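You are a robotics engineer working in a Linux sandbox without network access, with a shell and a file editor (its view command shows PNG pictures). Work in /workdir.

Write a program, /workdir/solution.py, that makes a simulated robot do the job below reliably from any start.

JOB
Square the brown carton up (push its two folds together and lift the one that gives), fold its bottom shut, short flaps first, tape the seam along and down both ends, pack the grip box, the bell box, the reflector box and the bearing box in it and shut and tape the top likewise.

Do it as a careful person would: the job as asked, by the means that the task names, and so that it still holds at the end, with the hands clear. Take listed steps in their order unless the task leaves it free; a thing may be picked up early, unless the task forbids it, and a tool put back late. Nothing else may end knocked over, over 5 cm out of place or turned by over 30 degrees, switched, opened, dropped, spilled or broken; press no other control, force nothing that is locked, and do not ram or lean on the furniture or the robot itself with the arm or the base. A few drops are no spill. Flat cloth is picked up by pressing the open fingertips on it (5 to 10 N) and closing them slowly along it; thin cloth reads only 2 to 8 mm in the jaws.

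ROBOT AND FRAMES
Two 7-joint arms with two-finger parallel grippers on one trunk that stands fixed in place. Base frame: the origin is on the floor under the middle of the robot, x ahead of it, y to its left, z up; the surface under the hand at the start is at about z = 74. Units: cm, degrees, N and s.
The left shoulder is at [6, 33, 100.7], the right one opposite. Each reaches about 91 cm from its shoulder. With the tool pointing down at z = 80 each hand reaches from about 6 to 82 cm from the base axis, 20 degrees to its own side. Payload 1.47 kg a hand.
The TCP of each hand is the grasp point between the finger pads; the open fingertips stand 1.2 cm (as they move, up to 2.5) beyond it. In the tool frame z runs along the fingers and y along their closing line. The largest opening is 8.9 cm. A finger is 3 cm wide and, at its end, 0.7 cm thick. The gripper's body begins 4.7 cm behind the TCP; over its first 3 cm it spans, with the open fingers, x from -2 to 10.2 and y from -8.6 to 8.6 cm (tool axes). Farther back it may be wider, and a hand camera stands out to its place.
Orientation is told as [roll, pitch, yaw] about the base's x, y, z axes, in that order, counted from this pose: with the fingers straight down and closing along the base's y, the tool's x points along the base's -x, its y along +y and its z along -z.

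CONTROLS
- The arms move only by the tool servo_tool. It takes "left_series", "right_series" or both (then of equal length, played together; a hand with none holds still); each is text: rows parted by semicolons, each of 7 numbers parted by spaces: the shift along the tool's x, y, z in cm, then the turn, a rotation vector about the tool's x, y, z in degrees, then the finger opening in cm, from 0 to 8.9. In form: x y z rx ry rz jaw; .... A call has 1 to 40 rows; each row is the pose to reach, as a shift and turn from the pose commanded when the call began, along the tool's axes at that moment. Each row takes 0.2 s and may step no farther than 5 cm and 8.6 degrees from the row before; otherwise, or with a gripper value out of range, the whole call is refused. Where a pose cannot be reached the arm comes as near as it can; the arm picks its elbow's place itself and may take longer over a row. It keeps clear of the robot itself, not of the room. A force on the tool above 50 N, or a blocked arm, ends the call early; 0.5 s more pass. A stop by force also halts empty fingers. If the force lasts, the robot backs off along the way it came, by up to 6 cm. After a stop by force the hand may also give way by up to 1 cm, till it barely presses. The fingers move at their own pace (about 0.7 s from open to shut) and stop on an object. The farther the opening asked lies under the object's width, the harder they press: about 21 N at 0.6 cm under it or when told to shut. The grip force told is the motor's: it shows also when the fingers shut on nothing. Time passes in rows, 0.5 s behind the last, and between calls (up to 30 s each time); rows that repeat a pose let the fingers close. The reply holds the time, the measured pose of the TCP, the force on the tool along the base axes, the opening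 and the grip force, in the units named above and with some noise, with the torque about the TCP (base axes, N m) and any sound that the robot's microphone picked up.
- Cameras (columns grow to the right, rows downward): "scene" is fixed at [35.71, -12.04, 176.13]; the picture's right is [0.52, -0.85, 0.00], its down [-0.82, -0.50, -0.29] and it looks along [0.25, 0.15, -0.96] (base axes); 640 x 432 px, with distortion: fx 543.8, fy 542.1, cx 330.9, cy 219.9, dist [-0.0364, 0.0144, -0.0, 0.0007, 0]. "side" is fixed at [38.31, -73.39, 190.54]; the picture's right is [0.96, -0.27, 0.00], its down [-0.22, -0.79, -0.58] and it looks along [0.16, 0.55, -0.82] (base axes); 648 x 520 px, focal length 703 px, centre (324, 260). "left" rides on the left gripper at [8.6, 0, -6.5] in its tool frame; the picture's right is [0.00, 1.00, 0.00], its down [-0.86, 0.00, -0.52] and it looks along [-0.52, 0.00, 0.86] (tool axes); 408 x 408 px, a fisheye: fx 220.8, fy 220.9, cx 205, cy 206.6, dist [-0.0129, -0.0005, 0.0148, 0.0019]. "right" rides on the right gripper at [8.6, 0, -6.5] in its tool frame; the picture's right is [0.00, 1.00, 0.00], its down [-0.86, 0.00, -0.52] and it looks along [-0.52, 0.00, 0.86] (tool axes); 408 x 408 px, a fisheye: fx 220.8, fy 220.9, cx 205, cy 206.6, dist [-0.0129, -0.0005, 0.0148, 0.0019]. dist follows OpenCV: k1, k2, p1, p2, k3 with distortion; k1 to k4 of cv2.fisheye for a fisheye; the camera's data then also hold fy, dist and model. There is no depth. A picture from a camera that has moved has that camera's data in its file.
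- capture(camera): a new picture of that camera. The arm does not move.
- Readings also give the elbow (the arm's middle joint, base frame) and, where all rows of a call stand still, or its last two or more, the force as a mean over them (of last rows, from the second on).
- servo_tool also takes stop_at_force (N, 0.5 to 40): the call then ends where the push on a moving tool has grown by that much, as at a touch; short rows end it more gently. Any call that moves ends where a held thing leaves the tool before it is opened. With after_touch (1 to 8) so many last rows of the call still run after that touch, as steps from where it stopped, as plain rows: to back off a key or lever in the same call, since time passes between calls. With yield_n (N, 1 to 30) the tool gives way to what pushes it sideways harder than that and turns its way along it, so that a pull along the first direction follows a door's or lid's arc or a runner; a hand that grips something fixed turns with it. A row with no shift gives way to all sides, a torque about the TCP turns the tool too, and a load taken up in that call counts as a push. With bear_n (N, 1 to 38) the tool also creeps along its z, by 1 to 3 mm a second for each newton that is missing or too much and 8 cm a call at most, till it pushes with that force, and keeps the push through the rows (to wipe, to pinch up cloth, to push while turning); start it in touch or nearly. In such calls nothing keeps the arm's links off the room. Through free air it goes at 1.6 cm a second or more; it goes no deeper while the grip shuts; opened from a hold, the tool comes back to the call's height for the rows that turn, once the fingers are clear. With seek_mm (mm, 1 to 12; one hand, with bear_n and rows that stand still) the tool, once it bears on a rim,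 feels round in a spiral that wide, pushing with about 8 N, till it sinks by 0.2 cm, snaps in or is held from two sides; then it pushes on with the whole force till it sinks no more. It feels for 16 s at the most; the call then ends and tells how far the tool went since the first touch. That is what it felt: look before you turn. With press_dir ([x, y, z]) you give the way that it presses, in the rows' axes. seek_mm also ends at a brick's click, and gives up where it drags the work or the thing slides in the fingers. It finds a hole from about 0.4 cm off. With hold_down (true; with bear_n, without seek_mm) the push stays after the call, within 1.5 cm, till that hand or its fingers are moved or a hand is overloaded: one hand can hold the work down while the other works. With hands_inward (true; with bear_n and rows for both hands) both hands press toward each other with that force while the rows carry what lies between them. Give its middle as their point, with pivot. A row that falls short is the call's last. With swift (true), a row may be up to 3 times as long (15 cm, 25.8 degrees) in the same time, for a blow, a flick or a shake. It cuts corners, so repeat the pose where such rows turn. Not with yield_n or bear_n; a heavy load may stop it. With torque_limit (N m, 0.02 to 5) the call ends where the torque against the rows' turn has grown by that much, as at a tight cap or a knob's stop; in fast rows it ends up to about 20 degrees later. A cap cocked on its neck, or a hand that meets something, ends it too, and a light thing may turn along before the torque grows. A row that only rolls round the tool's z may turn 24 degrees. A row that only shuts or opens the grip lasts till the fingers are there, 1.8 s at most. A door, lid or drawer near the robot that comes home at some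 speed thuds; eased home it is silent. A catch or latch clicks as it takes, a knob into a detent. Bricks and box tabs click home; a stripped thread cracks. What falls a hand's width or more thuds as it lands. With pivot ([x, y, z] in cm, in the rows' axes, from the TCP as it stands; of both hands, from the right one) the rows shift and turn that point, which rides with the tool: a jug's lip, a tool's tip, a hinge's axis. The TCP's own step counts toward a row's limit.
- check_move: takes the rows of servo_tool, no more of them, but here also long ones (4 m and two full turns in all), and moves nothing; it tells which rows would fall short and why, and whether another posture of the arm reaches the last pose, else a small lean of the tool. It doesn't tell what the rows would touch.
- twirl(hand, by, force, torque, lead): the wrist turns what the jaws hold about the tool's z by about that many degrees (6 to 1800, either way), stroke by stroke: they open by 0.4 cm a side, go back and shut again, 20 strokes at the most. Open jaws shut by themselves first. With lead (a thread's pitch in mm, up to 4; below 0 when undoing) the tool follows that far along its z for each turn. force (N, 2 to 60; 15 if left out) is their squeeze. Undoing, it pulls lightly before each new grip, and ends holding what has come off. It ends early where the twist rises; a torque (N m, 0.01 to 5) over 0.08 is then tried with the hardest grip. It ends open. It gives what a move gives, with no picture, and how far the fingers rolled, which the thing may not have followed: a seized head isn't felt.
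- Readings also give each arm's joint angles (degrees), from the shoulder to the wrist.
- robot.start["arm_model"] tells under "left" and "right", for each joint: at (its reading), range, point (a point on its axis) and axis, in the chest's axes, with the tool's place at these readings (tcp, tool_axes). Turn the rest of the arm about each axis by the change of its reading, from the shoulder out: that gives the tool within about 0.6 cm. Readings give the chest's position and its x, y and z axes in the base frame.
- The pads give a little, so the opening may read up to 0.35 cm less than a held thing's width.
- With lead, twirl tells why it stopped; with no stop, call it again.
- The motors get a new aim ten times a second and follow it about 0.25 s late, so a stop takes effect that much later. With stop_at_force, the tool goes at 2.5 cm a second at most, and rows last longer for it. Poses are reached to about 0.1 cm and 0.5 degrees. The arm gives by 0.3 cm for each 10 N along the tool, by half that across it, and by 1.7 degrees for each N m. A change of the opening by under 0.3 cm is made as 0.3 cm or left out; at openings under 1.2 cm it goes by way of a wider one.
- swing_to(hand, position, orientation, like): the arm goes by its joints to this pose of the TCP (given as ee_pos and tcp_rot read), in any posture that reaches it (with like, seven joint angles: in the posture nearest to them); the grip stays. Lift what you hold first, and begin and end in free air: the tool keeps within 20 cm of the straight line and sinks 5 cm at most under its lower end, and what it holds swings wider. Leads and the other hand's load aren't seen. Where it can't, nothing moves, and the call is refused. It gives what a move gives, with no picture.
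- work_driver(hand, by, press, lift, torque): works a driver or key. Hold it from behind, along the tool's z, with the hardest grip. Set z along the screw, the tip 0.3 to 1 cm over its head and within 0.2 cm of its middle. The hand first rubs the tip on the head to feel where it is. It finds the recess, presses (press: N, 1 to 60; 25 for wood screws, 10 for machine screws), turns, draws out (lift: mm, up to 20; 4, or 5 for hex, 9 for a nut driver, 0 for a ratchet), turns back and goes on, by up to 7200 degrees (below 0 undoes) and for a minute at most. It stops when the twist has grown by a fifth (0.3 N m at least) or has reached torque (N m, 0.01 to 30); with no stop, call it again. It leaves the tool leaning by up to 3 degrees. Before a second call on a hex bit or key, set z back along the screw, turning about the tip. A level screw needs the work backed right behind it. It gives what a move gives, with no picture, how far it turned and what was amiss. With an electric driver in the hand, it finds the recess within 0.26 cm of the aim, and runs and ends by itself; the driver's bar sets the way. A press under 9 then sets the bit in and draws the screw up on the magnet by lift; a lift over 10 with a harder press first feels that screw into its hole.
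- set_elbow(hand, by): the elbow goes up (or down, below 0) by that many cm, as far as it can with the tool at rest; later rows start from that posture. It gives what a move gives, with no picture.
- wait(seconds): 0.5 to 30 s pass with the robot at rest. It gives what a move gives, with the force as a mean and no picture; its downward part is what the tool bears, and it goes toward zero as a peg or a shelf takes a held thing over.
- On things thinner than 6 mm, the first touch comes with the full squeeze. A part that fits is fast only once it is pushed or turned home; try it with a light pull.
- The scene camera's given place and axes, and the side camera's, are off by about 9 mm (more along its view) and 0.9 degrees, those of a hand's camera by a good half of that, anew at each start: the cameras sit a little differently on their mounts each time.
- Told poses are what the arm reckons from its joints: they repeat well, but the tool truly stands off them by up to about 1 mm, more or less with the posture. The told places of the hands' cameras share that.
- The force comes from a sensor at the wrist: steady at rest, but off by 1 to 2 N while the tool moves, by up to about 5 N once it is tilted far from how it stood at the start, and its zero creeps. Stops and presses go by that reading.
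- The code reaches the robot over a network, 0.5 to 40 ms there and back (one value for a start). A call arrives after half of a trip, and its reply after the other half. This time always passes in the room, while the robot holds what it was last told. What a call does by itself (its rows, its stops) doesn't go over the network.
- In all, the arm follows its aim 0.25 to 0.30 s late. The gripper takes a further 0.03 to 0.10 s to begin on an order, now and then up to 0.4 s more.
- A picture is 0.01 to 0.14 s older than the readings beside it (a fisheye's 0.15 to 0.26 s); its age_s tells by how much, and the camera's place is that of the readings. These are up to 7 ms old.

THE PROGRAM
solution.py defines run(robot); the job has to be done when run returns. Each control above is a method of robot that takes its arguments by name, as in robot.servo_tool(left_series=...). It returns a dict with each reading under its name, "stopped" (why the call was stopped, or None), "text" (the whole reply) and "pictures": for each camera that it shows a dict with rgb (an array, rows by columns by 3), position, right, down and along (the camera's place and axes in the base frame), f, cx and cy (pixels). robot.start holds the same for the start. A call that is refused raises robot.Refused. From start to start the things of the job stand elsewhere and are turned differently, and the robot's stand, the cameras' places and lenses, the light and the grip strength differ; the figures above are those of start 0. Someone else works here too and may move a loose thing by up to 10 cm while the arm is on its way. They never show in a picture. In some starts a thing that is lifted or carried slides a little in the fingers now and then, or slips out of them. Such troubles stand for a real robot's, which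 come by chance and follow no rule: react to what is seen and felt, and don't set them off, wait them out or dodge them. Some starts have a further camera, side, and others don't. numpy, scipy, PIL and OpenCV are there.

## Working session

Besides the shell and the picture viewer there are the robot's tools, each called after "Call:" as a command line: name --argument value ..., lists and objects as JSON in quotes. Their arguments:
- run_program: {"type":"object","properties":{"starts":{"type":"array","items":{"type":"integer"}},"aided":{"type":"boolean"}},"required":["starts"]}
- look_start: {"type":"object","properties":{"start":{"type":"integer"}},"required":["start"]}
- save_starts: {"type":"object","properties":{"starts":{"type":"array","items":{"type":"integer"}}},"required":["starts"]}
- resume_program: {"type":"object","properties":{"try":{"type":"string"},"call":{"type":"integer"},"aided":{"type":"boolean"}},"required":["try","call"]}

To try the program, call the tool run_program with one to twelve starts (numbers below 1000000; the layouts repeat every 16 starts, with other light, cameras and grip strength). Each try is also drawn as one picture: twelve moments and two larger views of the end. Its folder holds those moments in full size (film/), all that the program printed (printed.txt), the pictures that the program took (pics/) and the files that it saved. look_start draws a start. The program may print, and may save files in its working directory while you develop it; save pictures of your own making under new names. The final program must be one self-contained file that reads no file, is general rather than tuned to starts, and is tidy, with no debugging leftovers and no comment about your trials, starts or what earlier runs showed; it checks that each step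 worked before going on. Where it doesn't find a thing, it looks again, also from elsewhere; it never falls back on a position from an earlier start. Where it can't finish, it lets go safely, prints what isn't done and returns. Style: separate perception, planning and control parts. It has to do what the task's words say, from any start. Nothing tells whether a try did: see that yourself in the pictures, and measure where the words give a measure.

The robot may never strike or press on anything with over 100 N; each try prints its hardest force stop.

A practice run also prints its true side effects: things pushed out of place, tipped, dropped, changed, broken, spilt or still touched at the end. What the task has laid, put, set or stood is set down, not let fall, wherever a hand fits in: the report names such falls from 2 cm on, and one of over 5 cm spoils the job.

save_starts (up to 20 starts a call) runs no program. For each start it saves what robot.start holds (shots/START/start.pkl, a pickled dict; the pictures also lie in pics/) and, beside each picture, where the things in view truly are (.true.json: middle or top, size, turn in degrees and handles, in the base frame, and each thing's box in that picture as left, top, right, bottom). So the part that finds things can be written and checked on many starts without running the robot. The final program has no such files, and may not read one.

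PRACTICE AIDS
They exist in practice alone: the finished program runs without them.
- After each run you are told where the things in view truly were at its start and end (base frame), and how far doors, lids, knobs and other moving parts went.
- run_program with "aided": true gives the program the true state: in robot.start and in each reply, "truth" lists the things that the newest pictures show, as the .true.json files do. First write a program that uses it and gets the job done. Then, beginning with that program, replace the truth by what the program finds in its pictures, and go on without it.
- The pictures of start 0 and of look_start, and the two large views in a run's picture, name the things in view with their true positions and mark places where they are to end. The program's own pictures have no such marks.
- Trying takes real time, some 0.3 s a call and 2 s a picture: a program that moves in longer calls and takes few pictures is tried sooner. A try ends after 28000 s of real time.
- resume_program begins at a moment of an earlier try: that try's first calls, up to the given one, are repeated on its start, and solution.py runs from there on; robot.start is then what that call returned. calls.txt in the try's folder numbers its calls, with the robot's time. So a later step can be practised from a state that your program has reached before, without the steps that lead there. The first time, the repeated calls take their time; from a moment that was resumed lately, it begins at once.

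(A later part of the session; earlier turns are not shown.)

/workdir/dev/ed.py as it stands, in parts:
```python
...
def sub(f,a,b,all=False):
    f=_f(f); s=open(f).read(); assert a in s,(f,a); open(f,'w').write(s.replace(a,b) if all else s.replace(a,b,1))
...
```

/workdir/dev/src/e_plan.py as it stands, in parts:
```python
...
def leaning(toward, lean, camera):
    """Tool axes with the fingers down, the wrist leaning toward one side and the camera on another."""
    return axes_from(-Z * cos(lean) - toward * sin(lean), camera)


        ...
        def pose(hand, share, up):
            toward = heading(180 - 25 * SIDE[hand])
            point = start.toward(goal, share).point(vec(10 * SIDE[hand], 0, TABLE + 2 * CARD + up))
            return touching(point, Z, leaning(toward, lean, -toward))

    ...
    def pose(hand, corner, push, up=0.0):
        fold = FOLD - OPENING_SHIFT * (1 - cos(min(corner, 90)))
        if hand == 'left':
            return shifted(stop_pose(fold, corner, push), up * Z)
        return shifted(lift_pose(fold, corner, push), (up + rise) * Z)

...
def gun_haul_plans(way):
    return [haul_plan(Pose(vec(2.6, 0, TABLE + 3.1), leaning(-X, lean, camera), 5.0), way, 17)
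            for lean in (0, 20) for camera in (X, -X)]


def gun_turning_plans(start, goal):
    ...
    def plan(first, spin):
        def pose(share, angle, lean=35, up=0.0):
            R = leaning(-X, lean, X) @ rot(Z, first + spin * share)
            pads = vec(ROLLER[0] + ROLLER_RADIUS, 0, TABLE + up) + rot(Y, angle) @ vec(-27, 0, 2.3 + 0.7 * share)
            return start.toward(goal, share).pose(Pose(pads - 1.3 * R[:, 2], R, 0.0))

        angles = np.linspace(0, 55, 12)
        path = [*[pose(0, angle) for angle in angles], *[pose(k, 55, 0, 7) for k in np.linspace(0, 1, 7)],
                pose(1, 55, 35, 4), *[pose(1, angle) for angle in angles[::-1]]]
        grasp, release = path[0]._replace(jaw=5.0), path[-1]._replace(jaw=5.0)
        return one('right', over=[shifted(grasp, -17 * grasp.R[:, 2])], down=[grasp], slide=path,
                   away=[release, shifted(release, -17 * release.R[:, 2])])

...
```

```bash
cd /workdir; cat > /tmp/e.py <<'EOF'
exec(open('/workdir/dev/ed.py').read())
sub('e_plan.py', '''        angles = np.linspace(0, 55, 12)
        path = [*[pose(0, angle) for angle in angles], *[pose(k, 55, 0, 7) for k in np.linspace(0, 1, 7)],
                pose(1, 55, 35, 4), *[pose(1, angle) for angle in angles[::-1]]]
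''', '''        path = [*[pose(0, angle) for angle in range(0, 60, 5)], *[pose(k, 55, 0, 7) for k in np.linspace(0, 1, 7)],
                *[pose(1, angle, min(50, 35 + angle / 2)) for angle in range(65, -5, -5)]]
''')
EOF
python /tmp/e.py; cat dev/ed.py; python dev/mk3.py from=054_start89:6 stop=7; ls runs | tail -5; cat runs/058*/log.txt | tail -20; ls runs/058*
```

```text
import os; os.chdir('/workdir/dev/src')
def _f(f): return f if f.endswith('.py') else f+'.py'
def sub(f,a,b,all=False):
    f=_f(f); s=open(f).read(); assert a in s,(f,a); open(f,'w').write(s.replace(a,b) if all else s.replace(a,b,1))
def cut(f,a,b,new):
    f=_f(f); s=open(f).read(); i=s.index(a); j=s.index(b,i) if b else len(s); open(f,'w').write(s[:i]+new+s[j:])
try 054_start89 call 218
ok 2523 lines
054_start90
054_start91
056_start89
057_start89
058_start89
0 tcp [-3.44  0.03 77.36] handle [-0.09  0.04 76.2 ] d [-9.35  1.75 -0.6 ] tilt 176 foot [72.9, 80.6] F [-1.79  0.18  0.1 ] T [-0.06, -0.09, -0.06] 2.2
3 tcp [-1.96  0.04 84.24] handle [ 1.47  0.08 82.3 ] d [-9.12  1.75  2.3 ] tilt 166 foot [73.5, 86.6] F [-0.27 -0.1  -3.4 ] T [-0.12, 0.4, -0.04] 2.2
6 tcp [ 1.28 -0.04 90.59] handle [ 4.65  0.02 88.  ] d [-8.14  1.73  4.6 ] tilt 151 foot [73.3, 93.5] F [-0.26 -0.32 -3.9 ] T [-0.05, 0.35, 0.0] 2.2
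9 tcp [ 6.    0.   95.76] handle [ 9.17 -0.01 92.7 ] d [-6.84  1.67  6.4 ] tilt 137 foot [73.8, 98.9] F [-0.35 -0.5  -4.3 ] T [-0.09, 0.4, 0.01] 2.2
11 tcp [ 9.92 -0.01 98.5 ] handle [13.06  0.04 95.3 ] d [-6.71  1.72  6.6 ] tilt 135 foot [75.9, 101.6] F [-0.26 -0.54 -4.2 ] T [-0.09, 0.4, 0.01] 2.2
12 tcp [ 10.68  -0.09 105.8 ] handle [ 11.36  -0.04 101.4 ] d [-1.56  1.62  9.3 ] tilt 100 foot [76.4, 107.8] F [ 0.02 -0.67 -3.8 ] T [0.02, 0.06, 0.01] 2.2
15 tcp [ 11.29  -1.75 105.94] handle [ 11.33  -2.46 101.5 ] d [1.67 1.43 9.2 ] tilt 99 foot [76.6, 107.9] F [-0.17 -0.36 -4.1 ] T [0.14, -0.1, 0.01] 2.2
18 tcp [ 11.94  -3.5  106.16] handle [ 11.27  -3.53 101.7 ] d [ 1.52 -1.71  9.2 ] tilt 99 foot [76.9, 108.2] F [ 0.1  -0.49 -3.9 ] T [-0.02, -0.14, 0.02] 2.2
19 tcp [ 11.23  -3.44 102.9 ] handle [13.23 -3.35 98.9 ] d [-4.03 -1.75  8.5 ] tilt 64 foot [75.3, 105.5] F [-0.48 -0.32 -3.9 ] T [-0.18, 0.15, -0.01] 2.2
    stop: stopped in row 4 (right hand): the force on the tool changed by as much as was asked; the commanded pose now lies on the row's line, as far along as the tool got
20 tcp [ 11.18  -3.57 100.29] handle [13.33 -3.62 96.4 ] d [-4.52 -1.63  8.3 ] tilt 61 foot [73.2, 103.1] F [ 0.22  0.23 -3.  ] T [-0.13, 0.09, 0.0] 2.2
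calls.txt
film
film.png
log.txt
pics
printed.txt
shots.pkl
solution.py
```

Call:
resume_program --try "054_start89" --call 218 --aided true

```text
start 89: the program ran to its end; ended at 1219 s after 328 calls; force stops 0; side effects: none; picture: runs/059_start89/film.png
truly, at the start (base frame, cm): brown carton middle [60.1, -15.6, 74.2], turned -82.0 degrees; grip box middle [62.9, 14.9, 75.9], turned -95.0 degrees; brown carton inside top [55.9, -16.2, 81.3], turned -82.0 degrees; bell box middle [49.9, 16.0, 76.4], turned -95.0 degrees; reflector box middle [49.1, 6.7, 75.7], turned -95.0 degrees; bearing box middle [61.6, 5.7, 75.9], turned -95.0 degrees; brown carton back bottom flap middle [53.8, -30.6, 75.1], turned to 0.0 degrees (shut 90.0, open 0.0); brown carton back wall middle [62.1, -29.4, 75.1], turned to 178.0 degrees (shut 90.0, open 0.0); brown carton right wall middle [62.5, -32.4, 74.4], turned to 2.0 degrees (shut 90.0, open 0.0); brown carton back top flap middle [70.4, -28.2, 75.1], turned to 0.0 degrees (shut 90.0, open 0.0); red tape gun middle [62.6, -54.9, 76.9], turned 26.0 degrees; brown carton front bottom flap middle [51.8, -16.8, 74.2], turned to 0.0 degrees (shut 90.0, open 0.0); brown carton left bottom flap middle [51.8, -13.7, 74.8], turned to 0.0 degrees (shut 90.0, open 0.0); brown carton left wall middle [59.7, -12.6, 74.8], turned to 2.0 degrees (shut 90.0, open 0.0); black spares tray middle [57.0, 10.9, 74.7], turned -95.0 degrees; brown carton front top flap middle [68.4, -14.4, 74.2], turned to 0.0 degrees (shut 90.0, open 0.0)
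truly, at the end (base frame, cm): brown carton middle [53.5, -25.4, 85.9], turned 10.0 degrees; grip box middle [62.9, 14.9, 75.9], turned -95.0 degrees; brown carton inside top [52.2, -18.3, 90.1], turned 10.0 degrees; bell box middle [49.9, 16.0, 76.4], turned -95.0 degrees; reflector box middle [49.1, 6.7, 75.7], turned -95.0 degrees; bearing box middle [61.6, 5.7, 75.9], turned -95.0 degrees; brown carton front bottom flap middle [52.8, -21.9, 90.7], turned to 90.4 degrees (shut 90.0, open 0.0); brown carton left bottom flap middle [45.9, -19.6, 90.2], turned to 92.7 degrees (shut 90.0, open 0.0); brown carton left wall middle [42.4, -20.1, 85.9], turned to 88.0 degrees (shut 90.0, open 0.0); brown carton back bottom flap middle [52.0, -14.7, 90.7], turned to 90.4 degrees (shut 90.0, open 0.0); brown carton right bottom flap middle [58.9, -17.0, 90.3], turned to 91.0 degrees (shut 90.0, open 0.0); brown carton front top flap middle [53.4, -25.4, 77.5], turned to 0.5 degrees (shut 90.0, open 0.0); brown carton left top flap middle [42.4, -20.1, 77.9], turned to 0.0 degrees (shut 90.0, open 0.0); brown carton right wall middle [62.4, -16.4, 85.9], turned to 88.0 degrees (shut 90.0, open 0.0); brown carton back wall middle [51.3, -11.2, 85.9], turned to 92.0 degrees (shut 90.0, open 0.0); red tape gun middle [62.8, -54.8, 76.9], turned 26.0 degrees
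truly, parts that move: brown carton back bottom flap turns from 90 (shut) to 0 (open) degrees: 0 at the start, 0 to 90.4 on the way, 90.4 at the end; brown carton back wall turns from 90 (shut) to 0 (open) degrees: 178 at the start, 92 to 178 on the way, 92 at the end; brown carton right wall turns from 90 (shut) to 0 (open) degrees: 2 at the start, 2 to 88 on the way, 88 at the end; brown carton back top flap turns from 90 (shut) to 0 (open) degrees: 0 at the start, 0 to 1.6 on the way, 0.7 at the end; brown carton front bottom flap turns from 90 (shut) to 0 (open) degrees: 0 at the start, 0 to 90.4 on the way, 90.4 at the end; brown carton left bottom flap turns from 90 (shut) to 0 (open) degrees: 0 at the start, 0 to 92.7 on the way, 92.7 at the end; brown carton left wall turns from 90 (shut) to 0 (open) degrees: 2 at the start, 2 to 88 on the way, 88 at the end; brown carton front top flap turns from 90 (shut) to 0 (open) degrees: 0 at the start, -0.6 to 2.3 on the way, 0.5 at the end
Trying to tape the bottom: a hand met something on its way in.
Trying to tape the bottom: a hand met something on its way in.
Trying to tape the bottom: a hand met something on its way in.
Trying to tape the bottom: a hand met something on its way in.
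Trying to tape the bottom: a hand met something on its way in.
Trying to tape the bottom: something is in the way.
The carton is packed and taped.
```

```bash
cd /workdir; cat runs/059*/log.txt | cut -c1-220 | grep -v "^    press" | head -120
```

```text
=== 6 tape the bottom: call 218 clock 531.2 cpu 1
  carton
     [ 52.5 -18.2 189.8  92.6  51.7  51.6] 0.97 228
     TRUE [52.2, -18.2, 90.1] 10.0 bbf=53 btf=2 bw=92 fbf=52 ftf=-1 lbf=93 ltf=0 lw=88 rbf=89 rw=88
  find tape gun [ 54.9 -52.   41.4  -1. ] 0.25 41 TRUE [80.4, -43.3, 76.1] -140.0 tilt 176
  find tape gun [ 67.4 -47.8  39.7  -1. ] 0.41 91 TRUE [80.4, -43.3, 76.1] -140.0 tilt 176
  find tape gun [  80.8  -43.1 -140.    -1. ] 0.69 168 TRUE [80.4, -43.3, 76.1] -140.0 tilt 176
  find tape gun [  80.4  -43.4 -140.4   -1. ] 0.91 124 TRUE [80.4, -43.3, 76.1] -140.0 tilt 176
  costs [   32.     32.6 72119.3 72249.1] chose 0 32.5
    stop: stopped in row 15 (right hand): the force on the tool changed by as much as was asked; the commanded pose now lies on the row's line, as far along as the tool got
Trying to tape the bottom: a hand met something on its way in.
     in <lambda>:1998 > tape:2280 > return_gun:2270 > haul:2240 > feel_in:1667 call 244
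  carton
     [ 52.5 -18.2 189.8  92.6  51.2  51.4] 0.96 228
     TRUE [52.2, -18.2, 90.1] 10.0 bbf=53 btf=2 bw=92 fbf=52 ftf=-1 lbf=93 ltf=0 lw=88 rbf=89 rtf=-0 rw=88
  find tape gun [ 53.8 -52.6  40.3  -1. ] 0.16 32 TRUE [80.4, -43.3, 76.1] -140.0 tilt 176
  find tape gun [ 67.6 -48.2  42.6  -1. ] 0.33 71 TRUE [80.4, -43.3, 76.1] -140.0 tilt 176
  find tape gun [  80.8  -43.1 -140.1   -1. ] 0.69 172 TRUE [80.4, -43.3, 76.1] -140.0 tilt 176
  find tape gun [  80.5  -43.4 -140.6   -1. ] 0.91 124 TRUE [80.4, -43.3, 76.1] -140.0 tilt 176
  costs [   33.6    34.8 77223.2 77223.3] chose 0 34.1
    stop: stopped in row 15 (right hand): the force on the tool changed by as much as was asked; the commanded pose now lies on the row's line, as far along as the tool got
Trying to tape the bottom: a hand met something on its way in.
     in <lambda>:1998 > tape:2280 > return_gun:2270 > haul:2240 > feel_in:1667 call 273
  carton
     [ 52.5 -18.2 189.9  92.7  50.8  51.5] 0.97 229
     TRUE [52.2, -18.2, 90.1] 10.0 bbf=53 btf=2 bw=92 fbf=52 ftf=-1 lbf=93 ltf=0 lw=88 rbf=89 rtf=-0 rw=88
  find tape gun [ 53.7 -52.3  39.1  -1. ] 0.15 31 TRUE [80.4, -43.3, 76.1] -140.0 tilt 176
  find tape gun [ 67.5 -48.3  42.9  -1. ] 0.32 70 TRUE [80.4, -43.3, 76.1] -140.0 tilt 176
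  find tape gun [  80.8  -43.  -139.9   -1. ] 0.7 172 TRUE [80.4, -43.3, 76.1] -140.0 tilt 176
  find tape gun [  80.4  -43.3 -140.3   -1. ] 0.91 124 TRUE [80.4, -43.3, 76.1] -140.0 tilt 176
  costs [   32.3    33.  72422.8 72552.5] chose 0 32.9
    stop: stopped in row 15 (right hand): the force on the tool changed by as much as was asked; the commanded pose now lies on the row's line, as far along as the tool got
Trying to tape the bottom: a hand met something on its way in.
     in <lambda>:1998 > tape:2280 > return_gun:2270 > haul:2240 > feel_in:1667 call 302
  carton
     [ 52.5 -18.2 189.9  92.6  51.5  51.8] 0.97 229
     TRUE [52.2, -18.2, 90.1] 10.0 bbf=53 btf=2 bw=92 fbf=52 ftf=-1 lbf=93 ltf=0 lw=88 rbf=89 rtf=-0 rw=88
  find tape gun [ 53.8 -52.3  39.4  -1. ] 0.17 33 TRUE [80.4, -43.3, 76.1] -140.0 tilt 176
  find tape gun [ 67.6 -48.1  42.6  -1. ] 0.35 71 TRUE [80.4, -43.3, 76.1] -140.0 tilt 176
  find tape gun [  80.8  -43.  -139.9   -1. ] 0.69 171 TRUE [80.4, -43.3, 76.1] -140.0 tilt 176
  find tape gun [  80.5  -43.3 -140.3   -1. ] 0.91 124 TRUE [80.4, -43.3, 76.1] -140.0 tilt 176
  costs [   33.5    34.8 75023.5 75153.2] chose 0 34.1
    stop: stopped in row 15 (right hand): the force on the tool changed by as much as was asked; the commanded pose now lies on the row's line, as far along as the tool got
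Trying to tape the bottom: a hand met something on its way in.
     in <lambda>:1998 > tape:2280 > return_gun:2270 > haul:2240 > feel_in:1667 call 331
  carton
     [ 52.5 -18.2 189.9  92.7  50.9  51.7] 0.97 228
     TRUE [52.2, -18.2, 90.1] 10.0 bbf=53 btf=2 bw=92 fbf=52 ftf=-1 lbf=93 ltf=0 lw=88 rbf=89 rtf=-0 rw=88
  find tape gun [ 53.8 -52.5  40.   -1. ] 0.16 32 TRUE [80.4, -43.2, 76.1] -140.0 tilt 176
  find tape gun [ 67.6 -48.3  43.8  -1. ] 0.35 68 TRUE [80.4, -43.2, 76.1] -140.0 tilt 176
  find tape gun [  80.7  -42.9 -139.5   -1. ] 0.7 170 TRUE [80.4, -43.2, 76.1] -140.0 tilt 176
  find tape gun [  80.4  -43.2 -140.    -1. ] 0.91 124 TRUE [80.4, -43.2, 76.1] -140.0 tilt 176
  costs [   31.3    32.  67203.8 67332.2] chose 0 31.9
    stop: stopped in row 15 (right hand): the force on the tool changed by as much as was asked; the commanded pose now lies on the row's line, as far along as the tool got
Trying to tape the bottom: a hand met something on its way in.
     in <lambda>:1998 > tape:2280 > return_gun:2270 > haul:2240 > feel_in:1667 call 360
  carton
     [ 52.5 -18.2 189.9  92.7  51.1  51.5] 0.96 227
     TRUE [52.2, -18.2, 90.1] 10.0 bbf=53 btf=2 bw=92 fbf=52 ftf=-1 lbf=93 ltf=0 lw=88 rbf=89 rtf=-0 rw=88
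  find tape gun [ 53.9 -52.5  40.   -1. ] 0.17 33 TRUE [80.4, -43.2, 76.1] -139.0 tilt 176
  find tape gun [ 67.6 -48.3  43.8  -1. ] 0.35 69 TRUE [80.4, -43.2, 76.1] -139.0 tilt 176
  find tape gun [  80.8  -42.9 -139.4   -1. ] 0.7 169 TRUE [80.4, -43.2, 76.1] -139.0 tilt 176
  find tape gun [  80.4  -43.2 -139.9   -1. ] 0.91 124 TRUE [80.4, -43.2, 76.1] -139.0 tilt 176
  costs [   31.7    32.4 67665.2 67793.6] chose 0 32.3
    pinch 2.2
  carton
     [ 52.5 -18.3 189.8  92.7  51.3  51.5] 0.96 228
     TRUE [52.2, -18.2, 90.1] 10.0 bbf=53 btf=2 bw=92 fbf=52 ftf=-1 lbf=93 ltf=0 lw=88 rbf=89 rtf=-0 rw=88
  find tape gun [ 53.3 -57.5  25.5  -1. ] 0.83 87 TRUE [52.7, -57.8, 76.1] 26.0 tilt 176
  find tape gun [ 53.  -57.6  25.5  -1. ] 0.82 85 TRUE [52.7, -57.8, 76.1] 26.0 tilt 176
  costs [1.8 1.9 2.  2.1] chose 0 1.8
    pinch 2.2
    stop: stopped in row 24 (right hand): the force on the tool changed by as much as was asked; the commanded pose now lies on the row's line, as far along as the tool got
Trying to tape the bottom: something is in the way.
     in <lambda>:1998 > tape:2280 > return_gun:2270 > haul:2247 call 418
  carton
     [ 52.5 -18.2 189.9  92.7  51.7  51.8] 0.98 232
     TRUE [52.2, -18.2, 90.1] 10.0 bbf=53 btf=2 bw=92 fbf=52 ftf=-1 lbf=93 ltf=0 lw=88 rbf=89 rtf=-0 rw=88
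  find tape gun [ 55.2 -60.5  26.3   1. ] 0.93 122 TRUE [55.1, -60.6, 76.9] 26.0 tilt 0
  find tape gun [ 55.2 -60.5  26.3   1. ] 0.95 124 TRUE [55.1, -60.6, 76.9] 26.0 tilt 0
  costs [100.4  29.4   6.3] chose 2 6.3
  costs [  2203.6      4.9 132159.       0.3      0.4      0.5] chose 3 0.3
  costs [0.  0.1 0.2] chose 0 0.0
  costs [0.  0.1 0.2 0.7] chose 0 0.0
  confirm [-0.   0.1  0.1] 0.91 106
  slip [-0.17  0.    0.03  0.04] TRUE handle [-0.26  0.04  2.73] centre [9.13 1.79 2.87] pitch -0.9
  confirm [ 0.   0.2 -0.2] 0.99 91
  slip [-0.09  0.   -0.19 -1.  ] TRUE handle [-0.24 -0.01  2.77] centre [9.15 1.71 2.9 ] pitch -0.8
  slip [-0.15  0.    0.05  0.08] TRUE handle [-0.23  0.01  2.73] centre [9.05 1.7  2.89] pitch -1.0
    roll [-11.6  85.5] 72 F [-7.2 -0.1  0.5] n 7.2 shift [-0.3  0. ] w 2.2 0 L [-1.6  1.1 15.4] at [-11.67   0.16  85.69]
  slip [-0.16  0.    0.1   0.72] TRUE handle [-0.18 -0.03  2.86] centre [9.11 1.81 2.82] pitch 0.3
    roll [-11.6  86.3] 72 F [-3.7  0.   0.1] n 3.7 shift [-0.59  0.  ] w 2.2 0 L [-0.6  0.5 15.2] at [-11.53   0.17  86.36]
    roll [-11.6  86.3] 72 F [-5.4  0.5 -0.5] n 5.4 shift [-0.38  0.  ] w 2.2 0 L [-0.9  0.6 15.3] at [-11.52   0.13  86.4 ]
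  slip [-0.14  0.    0.12  0.72] TRUE handle [-0.24 -0.07  2.8 ] centre [9.11 1.81 2.86] pitch -0.4
    roll [-11.6  87.2] 72 F [-4.   0.2 -0.2] n 4.0 shift [-0.41  0.  ] w 2.2 0 L [-0.6  0.4 15. ] at [-11.34   0.13  87.14]
    roll [-11.6  87.2] 72 F [-4.9  0.3 -0.8] n 4.9 shift [-0.24 -0.  ] w 2.2 0 L [-0.9  0.6 15.1] at [-11.29   0.12  87.24]
  slip [-0.15  0.    0.13  0.68] TRUE handle [-0.19 -0.08  2.79] centre [9.16 1.81 2.85] pitch -0.4
    roll [-11.6  88. ] 72 F [-3.5  0.7  0.1] n 3.5 shift [-0.2 -0. ] w 2.2 0 L [-0.5  0.5 15. ] at [-11.15   0.1   88.1 ]
    roll [-11.6  88. ] 72 F [-5.4  0.   0.4] n 5.4 shift [ 0.04 -0.  ] w 2.2 1 L [-0.7  0.4 15. ] at [-11.15   0.11  88.11]
  slip [-0.15  0.    0.08  0.63] TRUE handle [-0.26 -0.08  2.79] centre [9.11 1.75 2.87] pitch -0.5
    roll [-11.6  88.8] 72 F [-4.7  0.4 -0.5] n 4.7 shift [ 0.01 -0.  ] w 2.2 1 L [-0.7  0.5 15. ] at [-11.15   0.13  88.93]
  slip [-0.16  0.    0.13  0.7 ] TRUE handle [-0.24 -0.09  2.81] centre [9.13 1.74 2.88] pitch -0.4
    roll [-11.6  89.7] 72 F [-5.1  0.4 -0.4] n 5.1 shift [ 0.08 -0.  ] w 2.2 2 L [-0.8  0.5 15.1] at [-11.11   0.12  89.76]
  slip [-0.16  0.    0.13  0.75] TRUE handle [-0.2  -0.06  2.81] centre [9.17 1.77 2.89] pitch -0.5
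    roll [-11.6  90.5] 72 F [-4.9  0.  -0.4] n 4.9 shift [ 0.1 -0. ] w 2.2 2 L [-1.   0.5 15.1] at [-11.09   0.18  90.53]
  slip [-0.17  0.    0.07  0.61] TRUE handle [-0.22 -0.04  2.75] centre [9.15 1.8  2.84] pitch -0.5
    roll [-11.4  91.3] 72 F [-3.   0.4  3.5] n 4.2 shift [ 0.14 -0.  ] w 2.2 3 L [-0.5  0.3 14.9] at [-10.64   0.01  91.47]
    roll [-11.4  91.3] 72 F [-3.8  0.3  4.4] n 5.3 shift [ 0.34 -0.09] w 2.2 3 L [-0.6  0.3 14.9] at [-10.64   0.04  91.49]
  slip [-0.18  0.    0.12  0.83] TRUE handle [-0.18 -0.06  2.87] centre [9.1  1.8  2.86] pitch 0.0
    roll [-10.9  91.9] 72 F [-3.6 -0.1  3.5] n 5.0 shift [ 0.4  -0.12] w 2.2 3 L [-0.6  0.3 14.9] at [-10.22  -0.03  91.96]
  slip [-0.16  0.    0.13  0.76] TRUE handle [-0.2  -0.08  2.85] centre [9.07 1.8  2.85] pitch -0.0
    roll [-10.4  92.2] 72 F [-2.1 -0.   6.7] n 7.0 shift [ 0.45 -0.18] w 2.2 3 L [-0.5  0.1 14.8] at [-9.75 -0.05 92.2 ]
  slip [-0.14  0.    0.12  0.65] TRUE handle [-0.24 -0.12  2.87] centre [9.11 1.82 2.89] pitch -0.2
    roll [-9.8 92.3] 72 F [-1.1  0.2  7.4] n 7.4 shift [ 0.43 -0.12] w 2.2 3 L [-0.4  0.2 14.7] at [-9.36 -0.05 92.23]
  slip [-0.2   0.    0.17  0.99] TRUE handle [-0.24 -0.02  2.83] centre [9.13 1.77 2.84] pitch -0.0
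    roll [-8.  92.3] 72 F [-0.9 -0.   7.7] n 7.7 shift [ 0.43 -0.12] w 2.2 4 L [-0.4  0.1 14.7] at [-7.62 -0.02 92.27]
  slip [-0.16  0.    0.12  0.71] TRUE handle [-0.22 -0.1   2.84] centre [9.18 1.78 2.85] pitch -0.0
    roll [-6.  92.3] 72 F [-0.9 -0.1  7.5] n 7.5 shift [ 0.43 -0.12] w 2.2 5 L [-0.4  0.1 14.7] at [-5.65 -0.04 92.24]
  slip [-0.19  0.    0.15  0.71] TRUE handle [-0.24 -0.05  2.83] centre [9.13 1.72 2.91] pitch -0.5
    roll [-4.  92.3] 72 F [-1.3  0.2  8.2] n 8.2 shift [ 0.43 -0.12] w 2.2 6 L [-0.4  0.1 14.6] at [-3.6   0.04 92.25]
```

View /workdir/runs/059_start89/film.png

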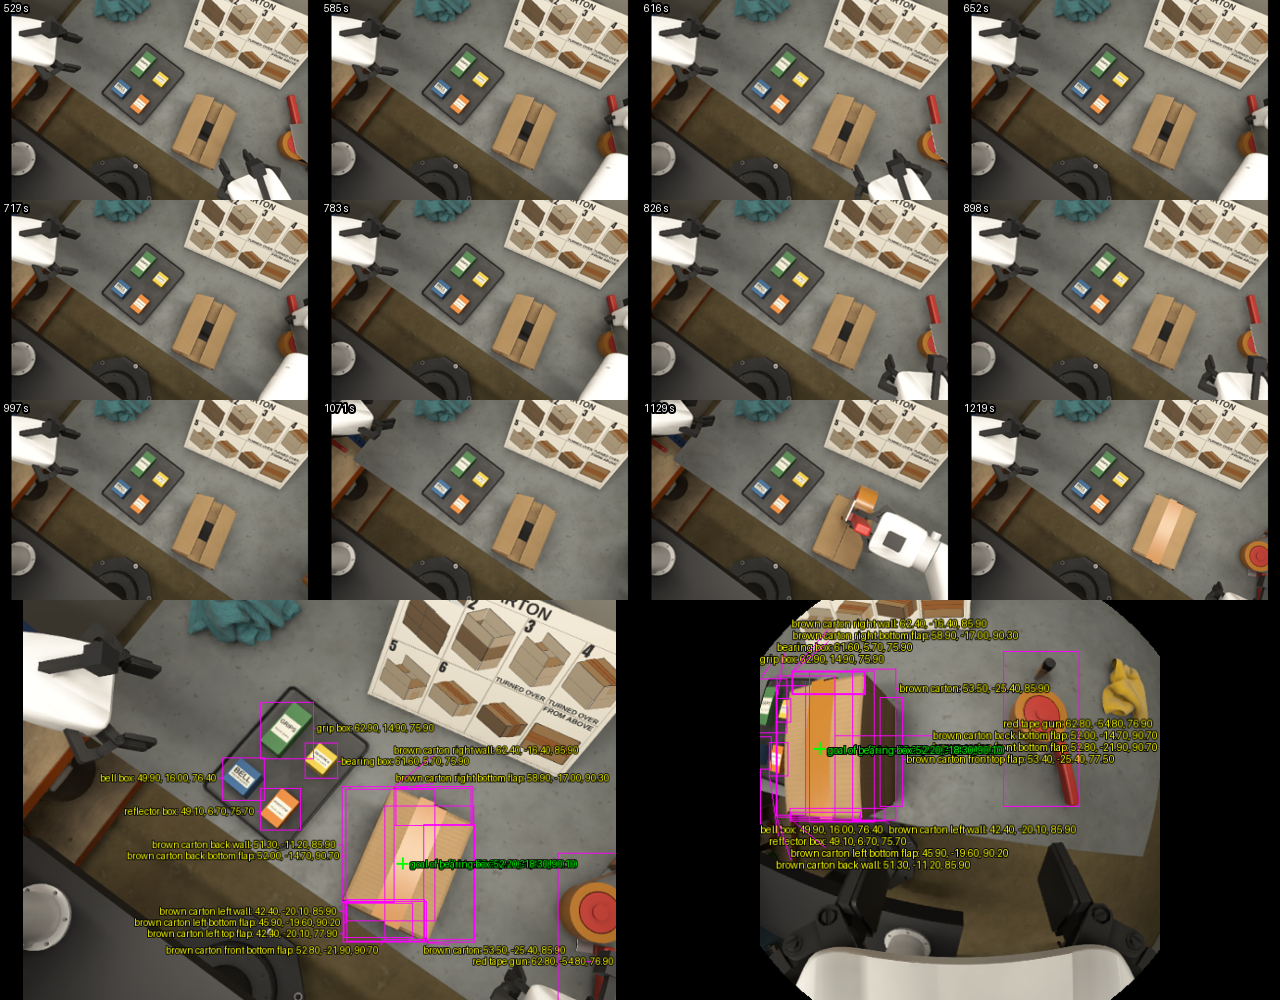

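```bash
cd /workdir; sed -n 1,12p runs/059*/calls.txt | cut -c1-200; echo ...; grep -nE "^ *(19[0-9]|20[0-9]) " runs/059*/calls.txt | cut -c1-260; sed -n '/def choose/,/def way/p' dev/src/e_plan.py; sed -n '/def cost/,/def rank/p' dev/src/e_plan.py | head -80
```

```text
1 2.4 s servo_tool
2 7.0 s swing_to
3 10.5 s swing_to
4 12.7 s servo_tool
5 12.7 s capture
6 12.7 s capture
7 14.8 s servo_tool
8 18.2 s swing_to
9 20.4 s servo_tool
10 21.5 s servo_tool
11 21.5 s capture
12 24.3 s servo_tool
...
190:190 472.6 s servo_tool
191:191 474.9 s swing_to
192:192 476.1 s swing_to
193:193 478.5 s servo_tool
194:194 478.5 s capture
195:195 480.1 s servo_tool
196:196 482.8 s servo_tool
197:197 484.7 s servo_tool
198:198 490.1 s servo_tool
199:199 490.1 s capture
200:200 493.5 s servo_tool
201:201 493.5 s capture
202:202 497.8 s servo_tool
203:203 500.5 s servo_tool
204:204 500.9 s servo_tool
205:205 501.8 s servo_tool
206:206 502.7 s servo_tool
207:207 506.9 s servo_tool
208:208 508.2 s servo_tool
209:209 509.8 s servo_tool
    def choose(self, plans, spot, **more):
        """The best of the plans, in the base frame."""
        return plan_at(spot, plans[self.rank(plans, spot, **more)])

    def _search(self, cost, low, high):
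        """The spot of least cost within these bounds, by ever finer grids."""
        best, half = np.add(low, high) / 2, np.subtract(high, low) / 2
        for count in (13, 7, 5):
            grid = np.stack(np.meshgrid(*[np.linspace(-1, 1, count)] * 3), -1).reshape(-1, 3)
            spots = np.clip(best + grid * half, low, high)
            best, half = spots[cost(spots).argmin()], half * 2 / (count - 1)
        return Spot(*best)

    def opening_spot(self, flat, slack):
        """Where the flat carton is best squared, stood up and has its short flaps folded.

        It stays where it is unless that costs more than slack over the best.
        """
        fold = FOLD - OPENING_SHIFT
        outline = rectangle(2 * FOLD, 2 * (LONG_HINGE + FLAP))
        opening, overbend = opening_plan(), overbend_plan(fold, 30)
        steps_there = [*stand_up_plans(), short_flap_plans(wall_middle(False))[:1]]

        def cost(spots):
            tube = spots + [(fold - LONG / 2) * heading(yaw) for yaw in spots[:, 2]]
            parts = [self.cost(opening, spots), self.cost(overbend, spots),
                     *[self.least(plans, tube) for plans in steps_there],
                     self.overhang(rectangle(LONG + 2, SHORT + 2), tube), self.crowding(outline, spots),
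                     np.max([self.crowding(outline, flat + k * (spots - flat)) for k in (0.25, 0.5, 0.75)], 0) / 4,
                     np.array([flat.apart(Spot(*spot)) for spot in spots]) / 10]
            self.parts = parts  #DEV
            return sum(parts)

        best = self._search(cost, (self.bench.edge + 7, flat.y - 12, 70), (self.bench.edge + 25, flat.y + 12, 130))
        stay, move = cost(np.array([flat, best]))
        print('opening spot', np.round([flat, best], 1).tolist(), np.round(self.parts, 1).T.tolist())  #DEV
        return flat if stay < move + slack or flat.apart(best) < 0.8 else best

    def work_spot(self, near, spots_of):
        """Where the carton is best taped, turned over and packed, with the other things at their spots."""
        middles = wall_middle(False), wall_middle(True)
        steps_there = [*flip_plans(STANDING), *flip_plans(ON_END),
                       flare_plans(middles[1]), short_flap_plans(middles[1]),
                       long_flap_plans(middles[0], 0), long_flap_plans(middles[1], -FLARE),
                       first_hold_plans(top_of(middles[0])), second_hold_plans(top_of(middles[0]))]
        tapes = [tape_plans(top_of(middle)) for middle in middles]
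        pushes = [push_plans(*box_blocks(slot.set_at[0], slot.across, 90, *box.size, floor=0), slot.home)
                  for box in BOXES for slot in [SLOTS[box.name]] if slot.home]

        def cost(spots):
            parts = [self.least(plans, spots) for plans in steps_there]
            parts += [self.least(plans, spots, held=HELD_GUN, ignore=['tape gun']) for plans in tapes]
            parts += [np.min([costs for costs, _ in self._takings(spots_of['tape gun'], spots)], 0)]
            parts += [np.min([costs for costs, *_ in self._packings(box, spots_of[box.name], (), spots)], 0)
                      for box in BOXES]
            parts += [self.least(plans, spots, ignore=self.bench.layers) for plans in pushes]
            parts += [self.overhang(rectangle(LONG + 3, SHORT + 3), spots),
                      self.crowding(rectangle(LONG + 4, SHORT + 1), spots)]
            self.parts = parts  #DEV
            return sum(parts)

        best = self._search(cost, (self.bench.edge + 9, near.y - 14, 175), (self.bench.edge + 27, near.y + 16, 223))
        cost(np.array([best])); print('work spot', np.round(best, 1), np.round(self.parts, 1).T.tolist())  #DEV
        return best

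    def _takings(self, spot, cartons):
        """The ways to take the gun from its spot, each after its costs for these spots of the carton."""
        for i, plan in enumerate(plan_at(spot, plan) for plan in gun_plans()):
            yield (self.cost(plan, HERE, HELD_GUN, ['tape gun']) + 0.1 * i
                   + berth(swept(key_poses(plan, 'right'), HELD_GUN), SHUT_SIZE, cartons)), plan

    def taking(self, spot, carton, then):
        """The best plan to take the gun from its spot, with the plan that the hand follows after it."""
        costs, plans = zip(*self._takings(spot, carton.spot))
        return plans[self.cheapest(np.ravel(costs), lambda i: (plans[i], then))]

    def gun_return(self, spot, side, home, carton):
        """The next plan for a stray gun on its way home, and the spot that it leads to.

        The gun is dragged nearer if its handle is out of reach, hauled home by that, and there turned hub up.
        """
        spot, hub, outline = spot.facing(home.yaw, 360), HUB * [1, side, 1], GUN_OUTLINE * [1, side, 1]
        goal = home if side > 0 else Spot(*home.point(3.5 * Y)[:2], home.yaw)
        nearer = Spot(*(spot.centre + home.point(5 * X) - spot.point(hub))[:2], spot.yaw)
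        self.bench.note_carton(carton)
        try:
            if side < 0 and spot.apart(goal) < 4:
                return self.choose(gun_turning_plans(spot, home), HERE, ignore=['tape gun']), home
            with contextlib.suppress(Failed):
                way = self.way(spot, goal, outline, 9, ['tape gun'])
                return self.choose(gun_haul_plans(way), HERE, ignore=['tape gun']), goal
            plans = gun_drag_plans(self.way(spot, nearer, outline, 9, ['tape gun']), hub, self.models['right'].shoulder)
            return self.choose(plans, HERE, ignore=['tape gun']), nearer
        finally:
            self.bench.forget('carton')

    def _picks(self, box, tilt, spot, cartons):
        """The ways to pick a box up at this tilt, each after its costs for these spots of the carton."""
        toward = level(self.models['left'].shoulder - spot.centre)
        for turn in range(0, 360, 90 if box.size[0] == box.size[1] else 180):
            turned_spot, options = spot._replace(yaw=spot.yaw + turn), []
            for aside, lean in itertools.product((0, -0.6, 0.6), (0, 6, 12)):
                plan = pick_plan(box, tilt, turned_spot, toward, aside, lean)
                cost = self.cost(plan, HERE, ignore=['tray', box.name])[0]
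                options.append((cost + 0.12 * lean + 4 * abs(aside), plan))
            cost, plan = min(options, key=lambda option: option[0])
            yield cost + berth(swept(key_poses(plan, 'left')), FLARED_SIZE, cartons), plan

    def _packings(self, box, spot, packed, cartons):
        """The pairs of plans to pick a box up and put it in, each after its costs for these spots of the carton."""
        places = free_places(box, packed)
        for tilt in range(0, 29, 4):
            puts = [(room + self.cost(plan, cartons, ignore=self.bench.layers), plan)
                    for room, plan in put_choices(box, tilt, places)]
            for picking, pick in self._picks(box, tilt, spot, cartons) if puts else ():
                yield from ((picking + putting, pick, put) for putting, put in puts)

    def packing(self, box, spot, packed, carton):
        """The best plans to pick a box up (in the base frame) and to put it in (in the carton's)."""
        options = list(self._packings(box, spot, packed, carton.spot))
        if not options:
            raise Failed('there is no room for it')
        best = self.cheapest([costs[0] for costs, *_ in options],
                             lambda i: (options[i][1], plan_at(carton.spot, options[i][2])))
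        return options[best][1:]

    def way(self, start, goal, outline, bend, ignore=()):
    def cost(place):
        home = place._replace(x=slot.home or place.x)
        points = np.vstack([place.point(body), place.point(fingers), home.point(body)])
        gap = min([(SHORT - length) / 2 - abs(place.y)] + [gap_beside(thing, points) for thing in packed])
        return 4 * math.exp(-gap / 0.3) + min(abs(place.y - slot.across), 3) + abs(place.x - slot.set_at[0]) / 2

    slot, (length, width, _) = SLOTS[box.name], box.size
    body, fingers = rectangle(length, width), rectangle(3, width + 3.2)
    places = [min((Spot(x, y, 90) for y in np.arange(-28, 29) * 0.15), key=cost) for x in slot.set_at]
    return [(cost(place), place) for place in places]


def put_choices(box, tilt, places):
    """The ways to put a box in with the hand at this tilt, each after its cost."""
    def tightness(plan):
        jaw = plan['rise']['left'][0].jaw
        room = room_inside([plan[name]['left'][0]._replace(jaw=jaw) for name in ('set', 'rise', 'inside')])
        return 4 * math.exp(-room / 0.5)

    for roll in (-5, 0, 8):
        plans = [put_plan(box, tilt, roll, place) for _, place in places]
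        costs = [cost + tightness(plan) for (cost, _), plan in zip(places, plans)]
        if min(costs) < 9:
            yield min(costs) + tilt / 60 + abs(roll) / 10, plans[np.argmin(costs)]


def inside_view():
    """The left hand's camera looks straight down into the carton."""
    return view_pose(vec(1, -1, CARTON_FLOOR + 29), vec(0, 0, CARTON_FLOOR), Y)


# ======================================================================================
# Planning: where to work, and which way
# ======================================================================================

SHUT_SIZE, FLARED_SIZE = vec(LONG + 0.7, SHORT + 0.7, 20), vec(LONG + 0.7, SHORT + 0.7 + 2 * FLAP * sin(FLARE), 14)


def swept(poses, held=None):
    """Points on a hand at these poses, and on what it carries (given in its tool frame)."""
    return np.vstack([pose.p + part @ pose.R.T for pose in poses for part in (hand_points(pose.jaw), held)
                      if part is not None])


def key_poses(plan, hand, leave_out=()):
    return [pose for name, stage in plan.items() if name not in leave_out
            for poses in [stage.get(hand, [])] for pose in poses[:0:-4] + poses[:1]]


def berth(points, size, spots):
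    """The cost of the points' nearness to a carton of this size, for each of its spots."""
    spots, points = np.atleast_2d(spots), points[points[:, 2] < TABLE + size[2] + 1]
    local = (points[:, :2] @ [1, 1j] - spots[:, :2] @ [[1], [1j]]) * np.exp(-1j * np.radians(spots[:, 2:]))
    apart = np.maximum(np.abs(local.real) - size[0] / 2, np.abs(local.imag) - size[1] / 2).min(1, initial=5)
    return 10 * np.exp(-np.maximum(apart, -3) / 0.7)


class Planner:
    """Weighs plans by the arms' reach and by how near they come to other things."""

    def __init__(self, models, bench):
        self.models, self.bench = models, bench

    def crowding(self, points, spots, ignore=()):
        return 20 * np.exp(-self.bench.clearance(points, spots, ignore) / 0.7)

    def overhang(self, points, spots):
        return np.exp(np.minimum(self.bench.edge - on_table(points, spots).real.min(1), 9))

    def cost(self, plan, spots, held=None, ignore=()):
        """The plan's cost at each of the spots; high over the work, a hand may fall a little short."""
        spots = np.atleast_2d(np.asarray(spots, float))
        turns = Rotation.from_euler('z', spots[:, 2:], degrees=True).as_matrix()
        total = np.zeros(len(spots))

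        def spare(hand, poses):
            places, pointing = (np.einsum('nij,mj->nmi', turns, part)
                                for part in ([pose.p for pose in poses], [pose.R[:, 2] for pose in poses]))
            return self.models[hand].spare(places + level(spots)[:, None], pointing).min(1)
```

```bash
cd /workdir; sed -n '410,421p' runs/059*/calls.txt; sed -n '/    def cost(self, plan, spots/,/def choose/p' dev/src/e_plan.py; cat dev/src/h_gun.py
```

```text
410 962.3 s swing_to
411 965.6 s servo_tool
412 973.2 s servo_tool
413 975.2 s servo_tool
414 988.4 s servo_tool
415 997.3 s servo_tool
416 1007.7 s servo_tool
417 1015.6 s servo_tool
418 1017.4 s servo_tool
419 1017.4 s capture
420 1018.9 s servo_tool
421 1028.0 s servo_tool
    def cost(self, plan, spots, held=None, ignore=()):
        """The plan's cost at each of the spots; high over the work, a hand may fall a little short."""
        spots = np.atleast_2d(np.asarray(spots, float))
        turns = Rotation.from_euler('z', spots[:, 2:], degrees=True).as_matrix()
        total = np.zeros(len(spots))

        def spare(hand, poses):
            places, pointing = (np.einsum('nij,mj->nmi', turns, part)
                                for part in ([pose.p for pose in poses], [pose.R[:, 2] for pose in poses]))
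            return self.models[hand].spare(places + level(spots)[:, None], pointing).min(1)

        for hand in paths_of(plan):
            poses, working = key_poses(plan, hand), key_poses(plan, hand, ('over', 'away'))
            reach = np.minimum(spare(hand, working), spare(hand, poses) + 3)
            total += 6 * np.exp(-np.maximum(reach, -12) / 1.2) + self.crowding(swept(poses, held), spots, ignore)
        return total

    def least(self, plans, spots, **more):
        """The cost of the best of the plans at each spot; the earlier ones are preferred."""
        return np.min([self.cost(plan, spots, **more) + 0.1 * i for i, plan in enumerate(plans)], 0)

    def cheapest(self, costs, plans_of):
        """The number of the cheapest option, counting the joints' strain over its plans in the base frame."""
        best, least = None, 100
        for i in np.argsort(costs)[:30]:
            if costs[i] < least:
                strain = sum(self.models[hand].posture(path)[1] for hand, path in paths_of(*plans_of(i)).items())
                if strain < 40 and costs[i] + strain < least:
                    best, least = i, costs[i] + strain
        print('  costs', np.round(costs, 1) if len(costs) < 14 else '', 'chose', best, round(least, 1))  #DEV
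        if best is None:
            raise Failed('it is out of reach')
        return best

    def rank(self, plans, spot, then=(), **more):
        """The number of the best of the plans at a spot, with those that the hands follow after it."""
        costs = [self.cost(plan, spot, **more)[0] + 0.1 * i for i, plan in enumerate(plans)]
        return self.cheapest(costs, lambda i: (plan_at(spot, plans[i]), *then))

    def choose(self, plans, spot, **more):


# ======================================================================================
# Control: the tape gun
# ======================================================================================

class TapeGun:
    """Takes the tape gun with the right hand, rolls it along a track and lays it down where it was."""

    STICKS_AT = 4.4

    def __init__(self, arms, eyes, plan):
        self.arms, self.eyes, self.plan = arms, eyes, plan
        self.slip, self.way_back = np.zeros(4), []
        self.zeros, self.pitch, self.shift = {}, FIRST_PITCH, np.zeros(3)
        self.ends_taped = set()

    @property
    def is_held(self):
        return self.arms.aim['right'].jaw == 0 and -0.6 < self.arms.width('right') - HANDLE_WIDTH < 1.5

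    def gauge(self, leeway=0.0):
        """Measures how the gun lies between the pads; a slide of less than leeway is passed over."""
        if self.is_held:
            with contextlib.suppress(Failed):
                slip = slip_fit(self.eyes.picture('right'), self.arms.pose('right'), GRASP) * [1, 0, 1, 1]
                print('  slip', np.round(slip, 2), DEV.gun(self.arms))  #DEV
                if np.abs((slip - self.slip) * [1, 1, 0.5, 0.15]).max() >= leeway:
                    self.slip = slip

    def check_hold(self, leeway=0.0):
        self.gauge(leeway)
        if not self.is_held:
            raise Failed('the tape gun has slipped out of the hand')
        if abs(self.slip[0]) > 1.6 or abs(self.slip[3]) > 10:
            raise Failed('the tape gun slides between the fingers')

    def move(self, poses, stride=2.0, twist=5.0, **options):
        """Moves the hand so that the gun comes where it would with no slip at these poses."""
        return self.arms.move(stride, twist, right=[slipped(pose, self.slip) for pose in poses], **options)

    def take(self):
        self.arms.move(**self.plan['near'])
        self.arms.feel_in(self.plan['down'])
        self.arms.grip(right=0.0)
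        if not self.is_held:
            raise Failed('the handle is not between the fingers')
        self.way_back = self.plan['away']['right']
        self.move(self.plan['tip']['right'] + self.way_back, rest=2)
        self.check_hold()

    def back_off(self):
        """Takes the roller off the carton, first the way that it is pushed and then up."""
        if self.is_held and self.zeros:
            load = level(self._load())
            off = shifted(self.arms.aim['right'], 2.5 * load / max(np.linalg.norm(load), 4))
            self.arms.move(1.5, right=[off, shifted(off, (12 + self.slip[0]) * Z)])

    def put_back(self):
        """Goes back the way it came, lays the gun down and lets go, even if a move on that way ends early."""
        for pose in self.way_back:
            if self.is_held:
                with contextlib.suppress(Failed):
                    self.move([pose], 3.0, 7.0, rest=2)
                self.gauge()
        if self.is_held and self.way_back:
            with contextlib.suppress(Failed):
                self.lay_down()
        if self.arms.aim['right'].jaw == 0:
            self.arms.grip(right=5.0)
        self.arms.move(1.5, right=shifted(self.arms.aim['right'], -12 * self.arms.aim['right'].R[:, 2]))

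    def lay_down(self):
        """Sets the roller on the table and tips the gun down; if it is met too early, this begins higher up."""
        poses = self.plan['tip']['right'][::-1]
        for rise in (0, 2, 5, 9):
            rises = np.linspace(rise, rise / 6, len(poses))
            if not self.move([shifted(pose, up * Z) for pose, up in zip(poses, rises)], 1.0, rest=2, touch=14):
                break
        print('  laid', rise, self.arms.load('right'))  #DEV

    def weigh(self, poses, pitches):
        """Reads the force in free air at each pitch, since the sensor's zero changes with it."""
        self.way_back = poses[:1] + self.way_back
        for pose, pitch in zip(poses, pitches):
            self.move([pose], rest=4)
            self.zeros[pitch] = self.arms.force('right')

    def _load(self):
        pitches = sorted(self.zeros)
        return self.arms.force('right') - [np.interp(self.pitch, pitches, part)
                                           for part in zip(*map(self.zeros.get, pitches))]

    def glide(self, spot, stations, stride=0.3):
        """Moves through the stations with the push that each asks for, without feeling for it."""
        self.pitch = stations[-1].pitch
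        self.move([spot.pose(roller_pose(centre + self.shift - roller_give(pitch) @ normal * push, pitch))
                   for centre, normal, pitch, push in stations], stride, 3.0, rest=3)

    def bear_on(self, spot, station):
        """Goes to a station and bears on the carton there; where the roller is held back by an edge, it climbs."""
        normal = station.normal
        for _ in range(8):
            self.glide(spot, [station], 0.7)
            load = self._load() @ rot(Z, spot.yaw)
            felt, drag = max(load @ normal, np.linalg.norm(load[::2]) - 1.2), load @ np.cross(normal, Y)
            print('    roll', np.round(station.centre[::2], 1), round(station.pitch), 'F', np.round(load, 1), 'n %.1f' % felt, 'shift', np.round(self.shift[::2], 2), 'w', self.arms.width('right'), self.arms.sounds.count('rip'), 'L', np.round(self.arms.load('left'), 1), DEV.roller(self, spot))  #DEV
            if np.abs(self.shift).max() > 2 or np.linalg.norm(load) > 16 or not self.is_held:
                raise Failed('the roller does not meet the carton where it should')
            if drag > 3.5 and normal[2] > 0.5:
                self.shift += 0.2 * Z
                continue
            lack = np.clip(station.push - felt, -3, 3)
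            self.shift -= normal * 0.7 * lack * (normal @ roller_give(station.pitch) @ normal)
            if felt > self.STICKS_AT:
                return
        raise Failed('the roller does not press on the carton')

    def roll(self, spot, stations):
        """Rolls through the stations, going on from each only when the roller presses hard enough there.

        An end of the carton counts as taped when tape is heard to come off the roll there.
        """
        self.shift += 0.3 * level(stations[0].normal)
        for station in stations:
            heard = self.arms.sounds.count('rip')
            self.check_hold(0.45)
            self.bear_on(spot, station)
            if abs(station.normal[0]) == 1 and self.arms.sounds.count('rip') > heard:
                self.ends_taped.add(station.normal[0])
        self.shift *= Z
```

```bash
cd /workdir; cat > /tmp/e.py <<'EOF'
exec(open('/workdir/dev/ed.py').read())
sub('e_plan.py', "leaning(-X, lean, camera), 5.0), way, 17)", "leaning(-X, lean, camera), 8.0), way, 17)")
sub('e_plan.py', "2.3 + 0.7 * share", "2.3 + 1.1 * share")
EOF
python /tmp/e.py; python dev/mk3.py final; awk 'length>120' solution.py | wc -l; python -m pyflakes solution.py 2>&1 | head; cp solution.py dev/final_B.py; cp -r dev/src dev/src_ctx13a
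```

```text
ok 2375 lines
0
python3.13: No module named pyflakes
```

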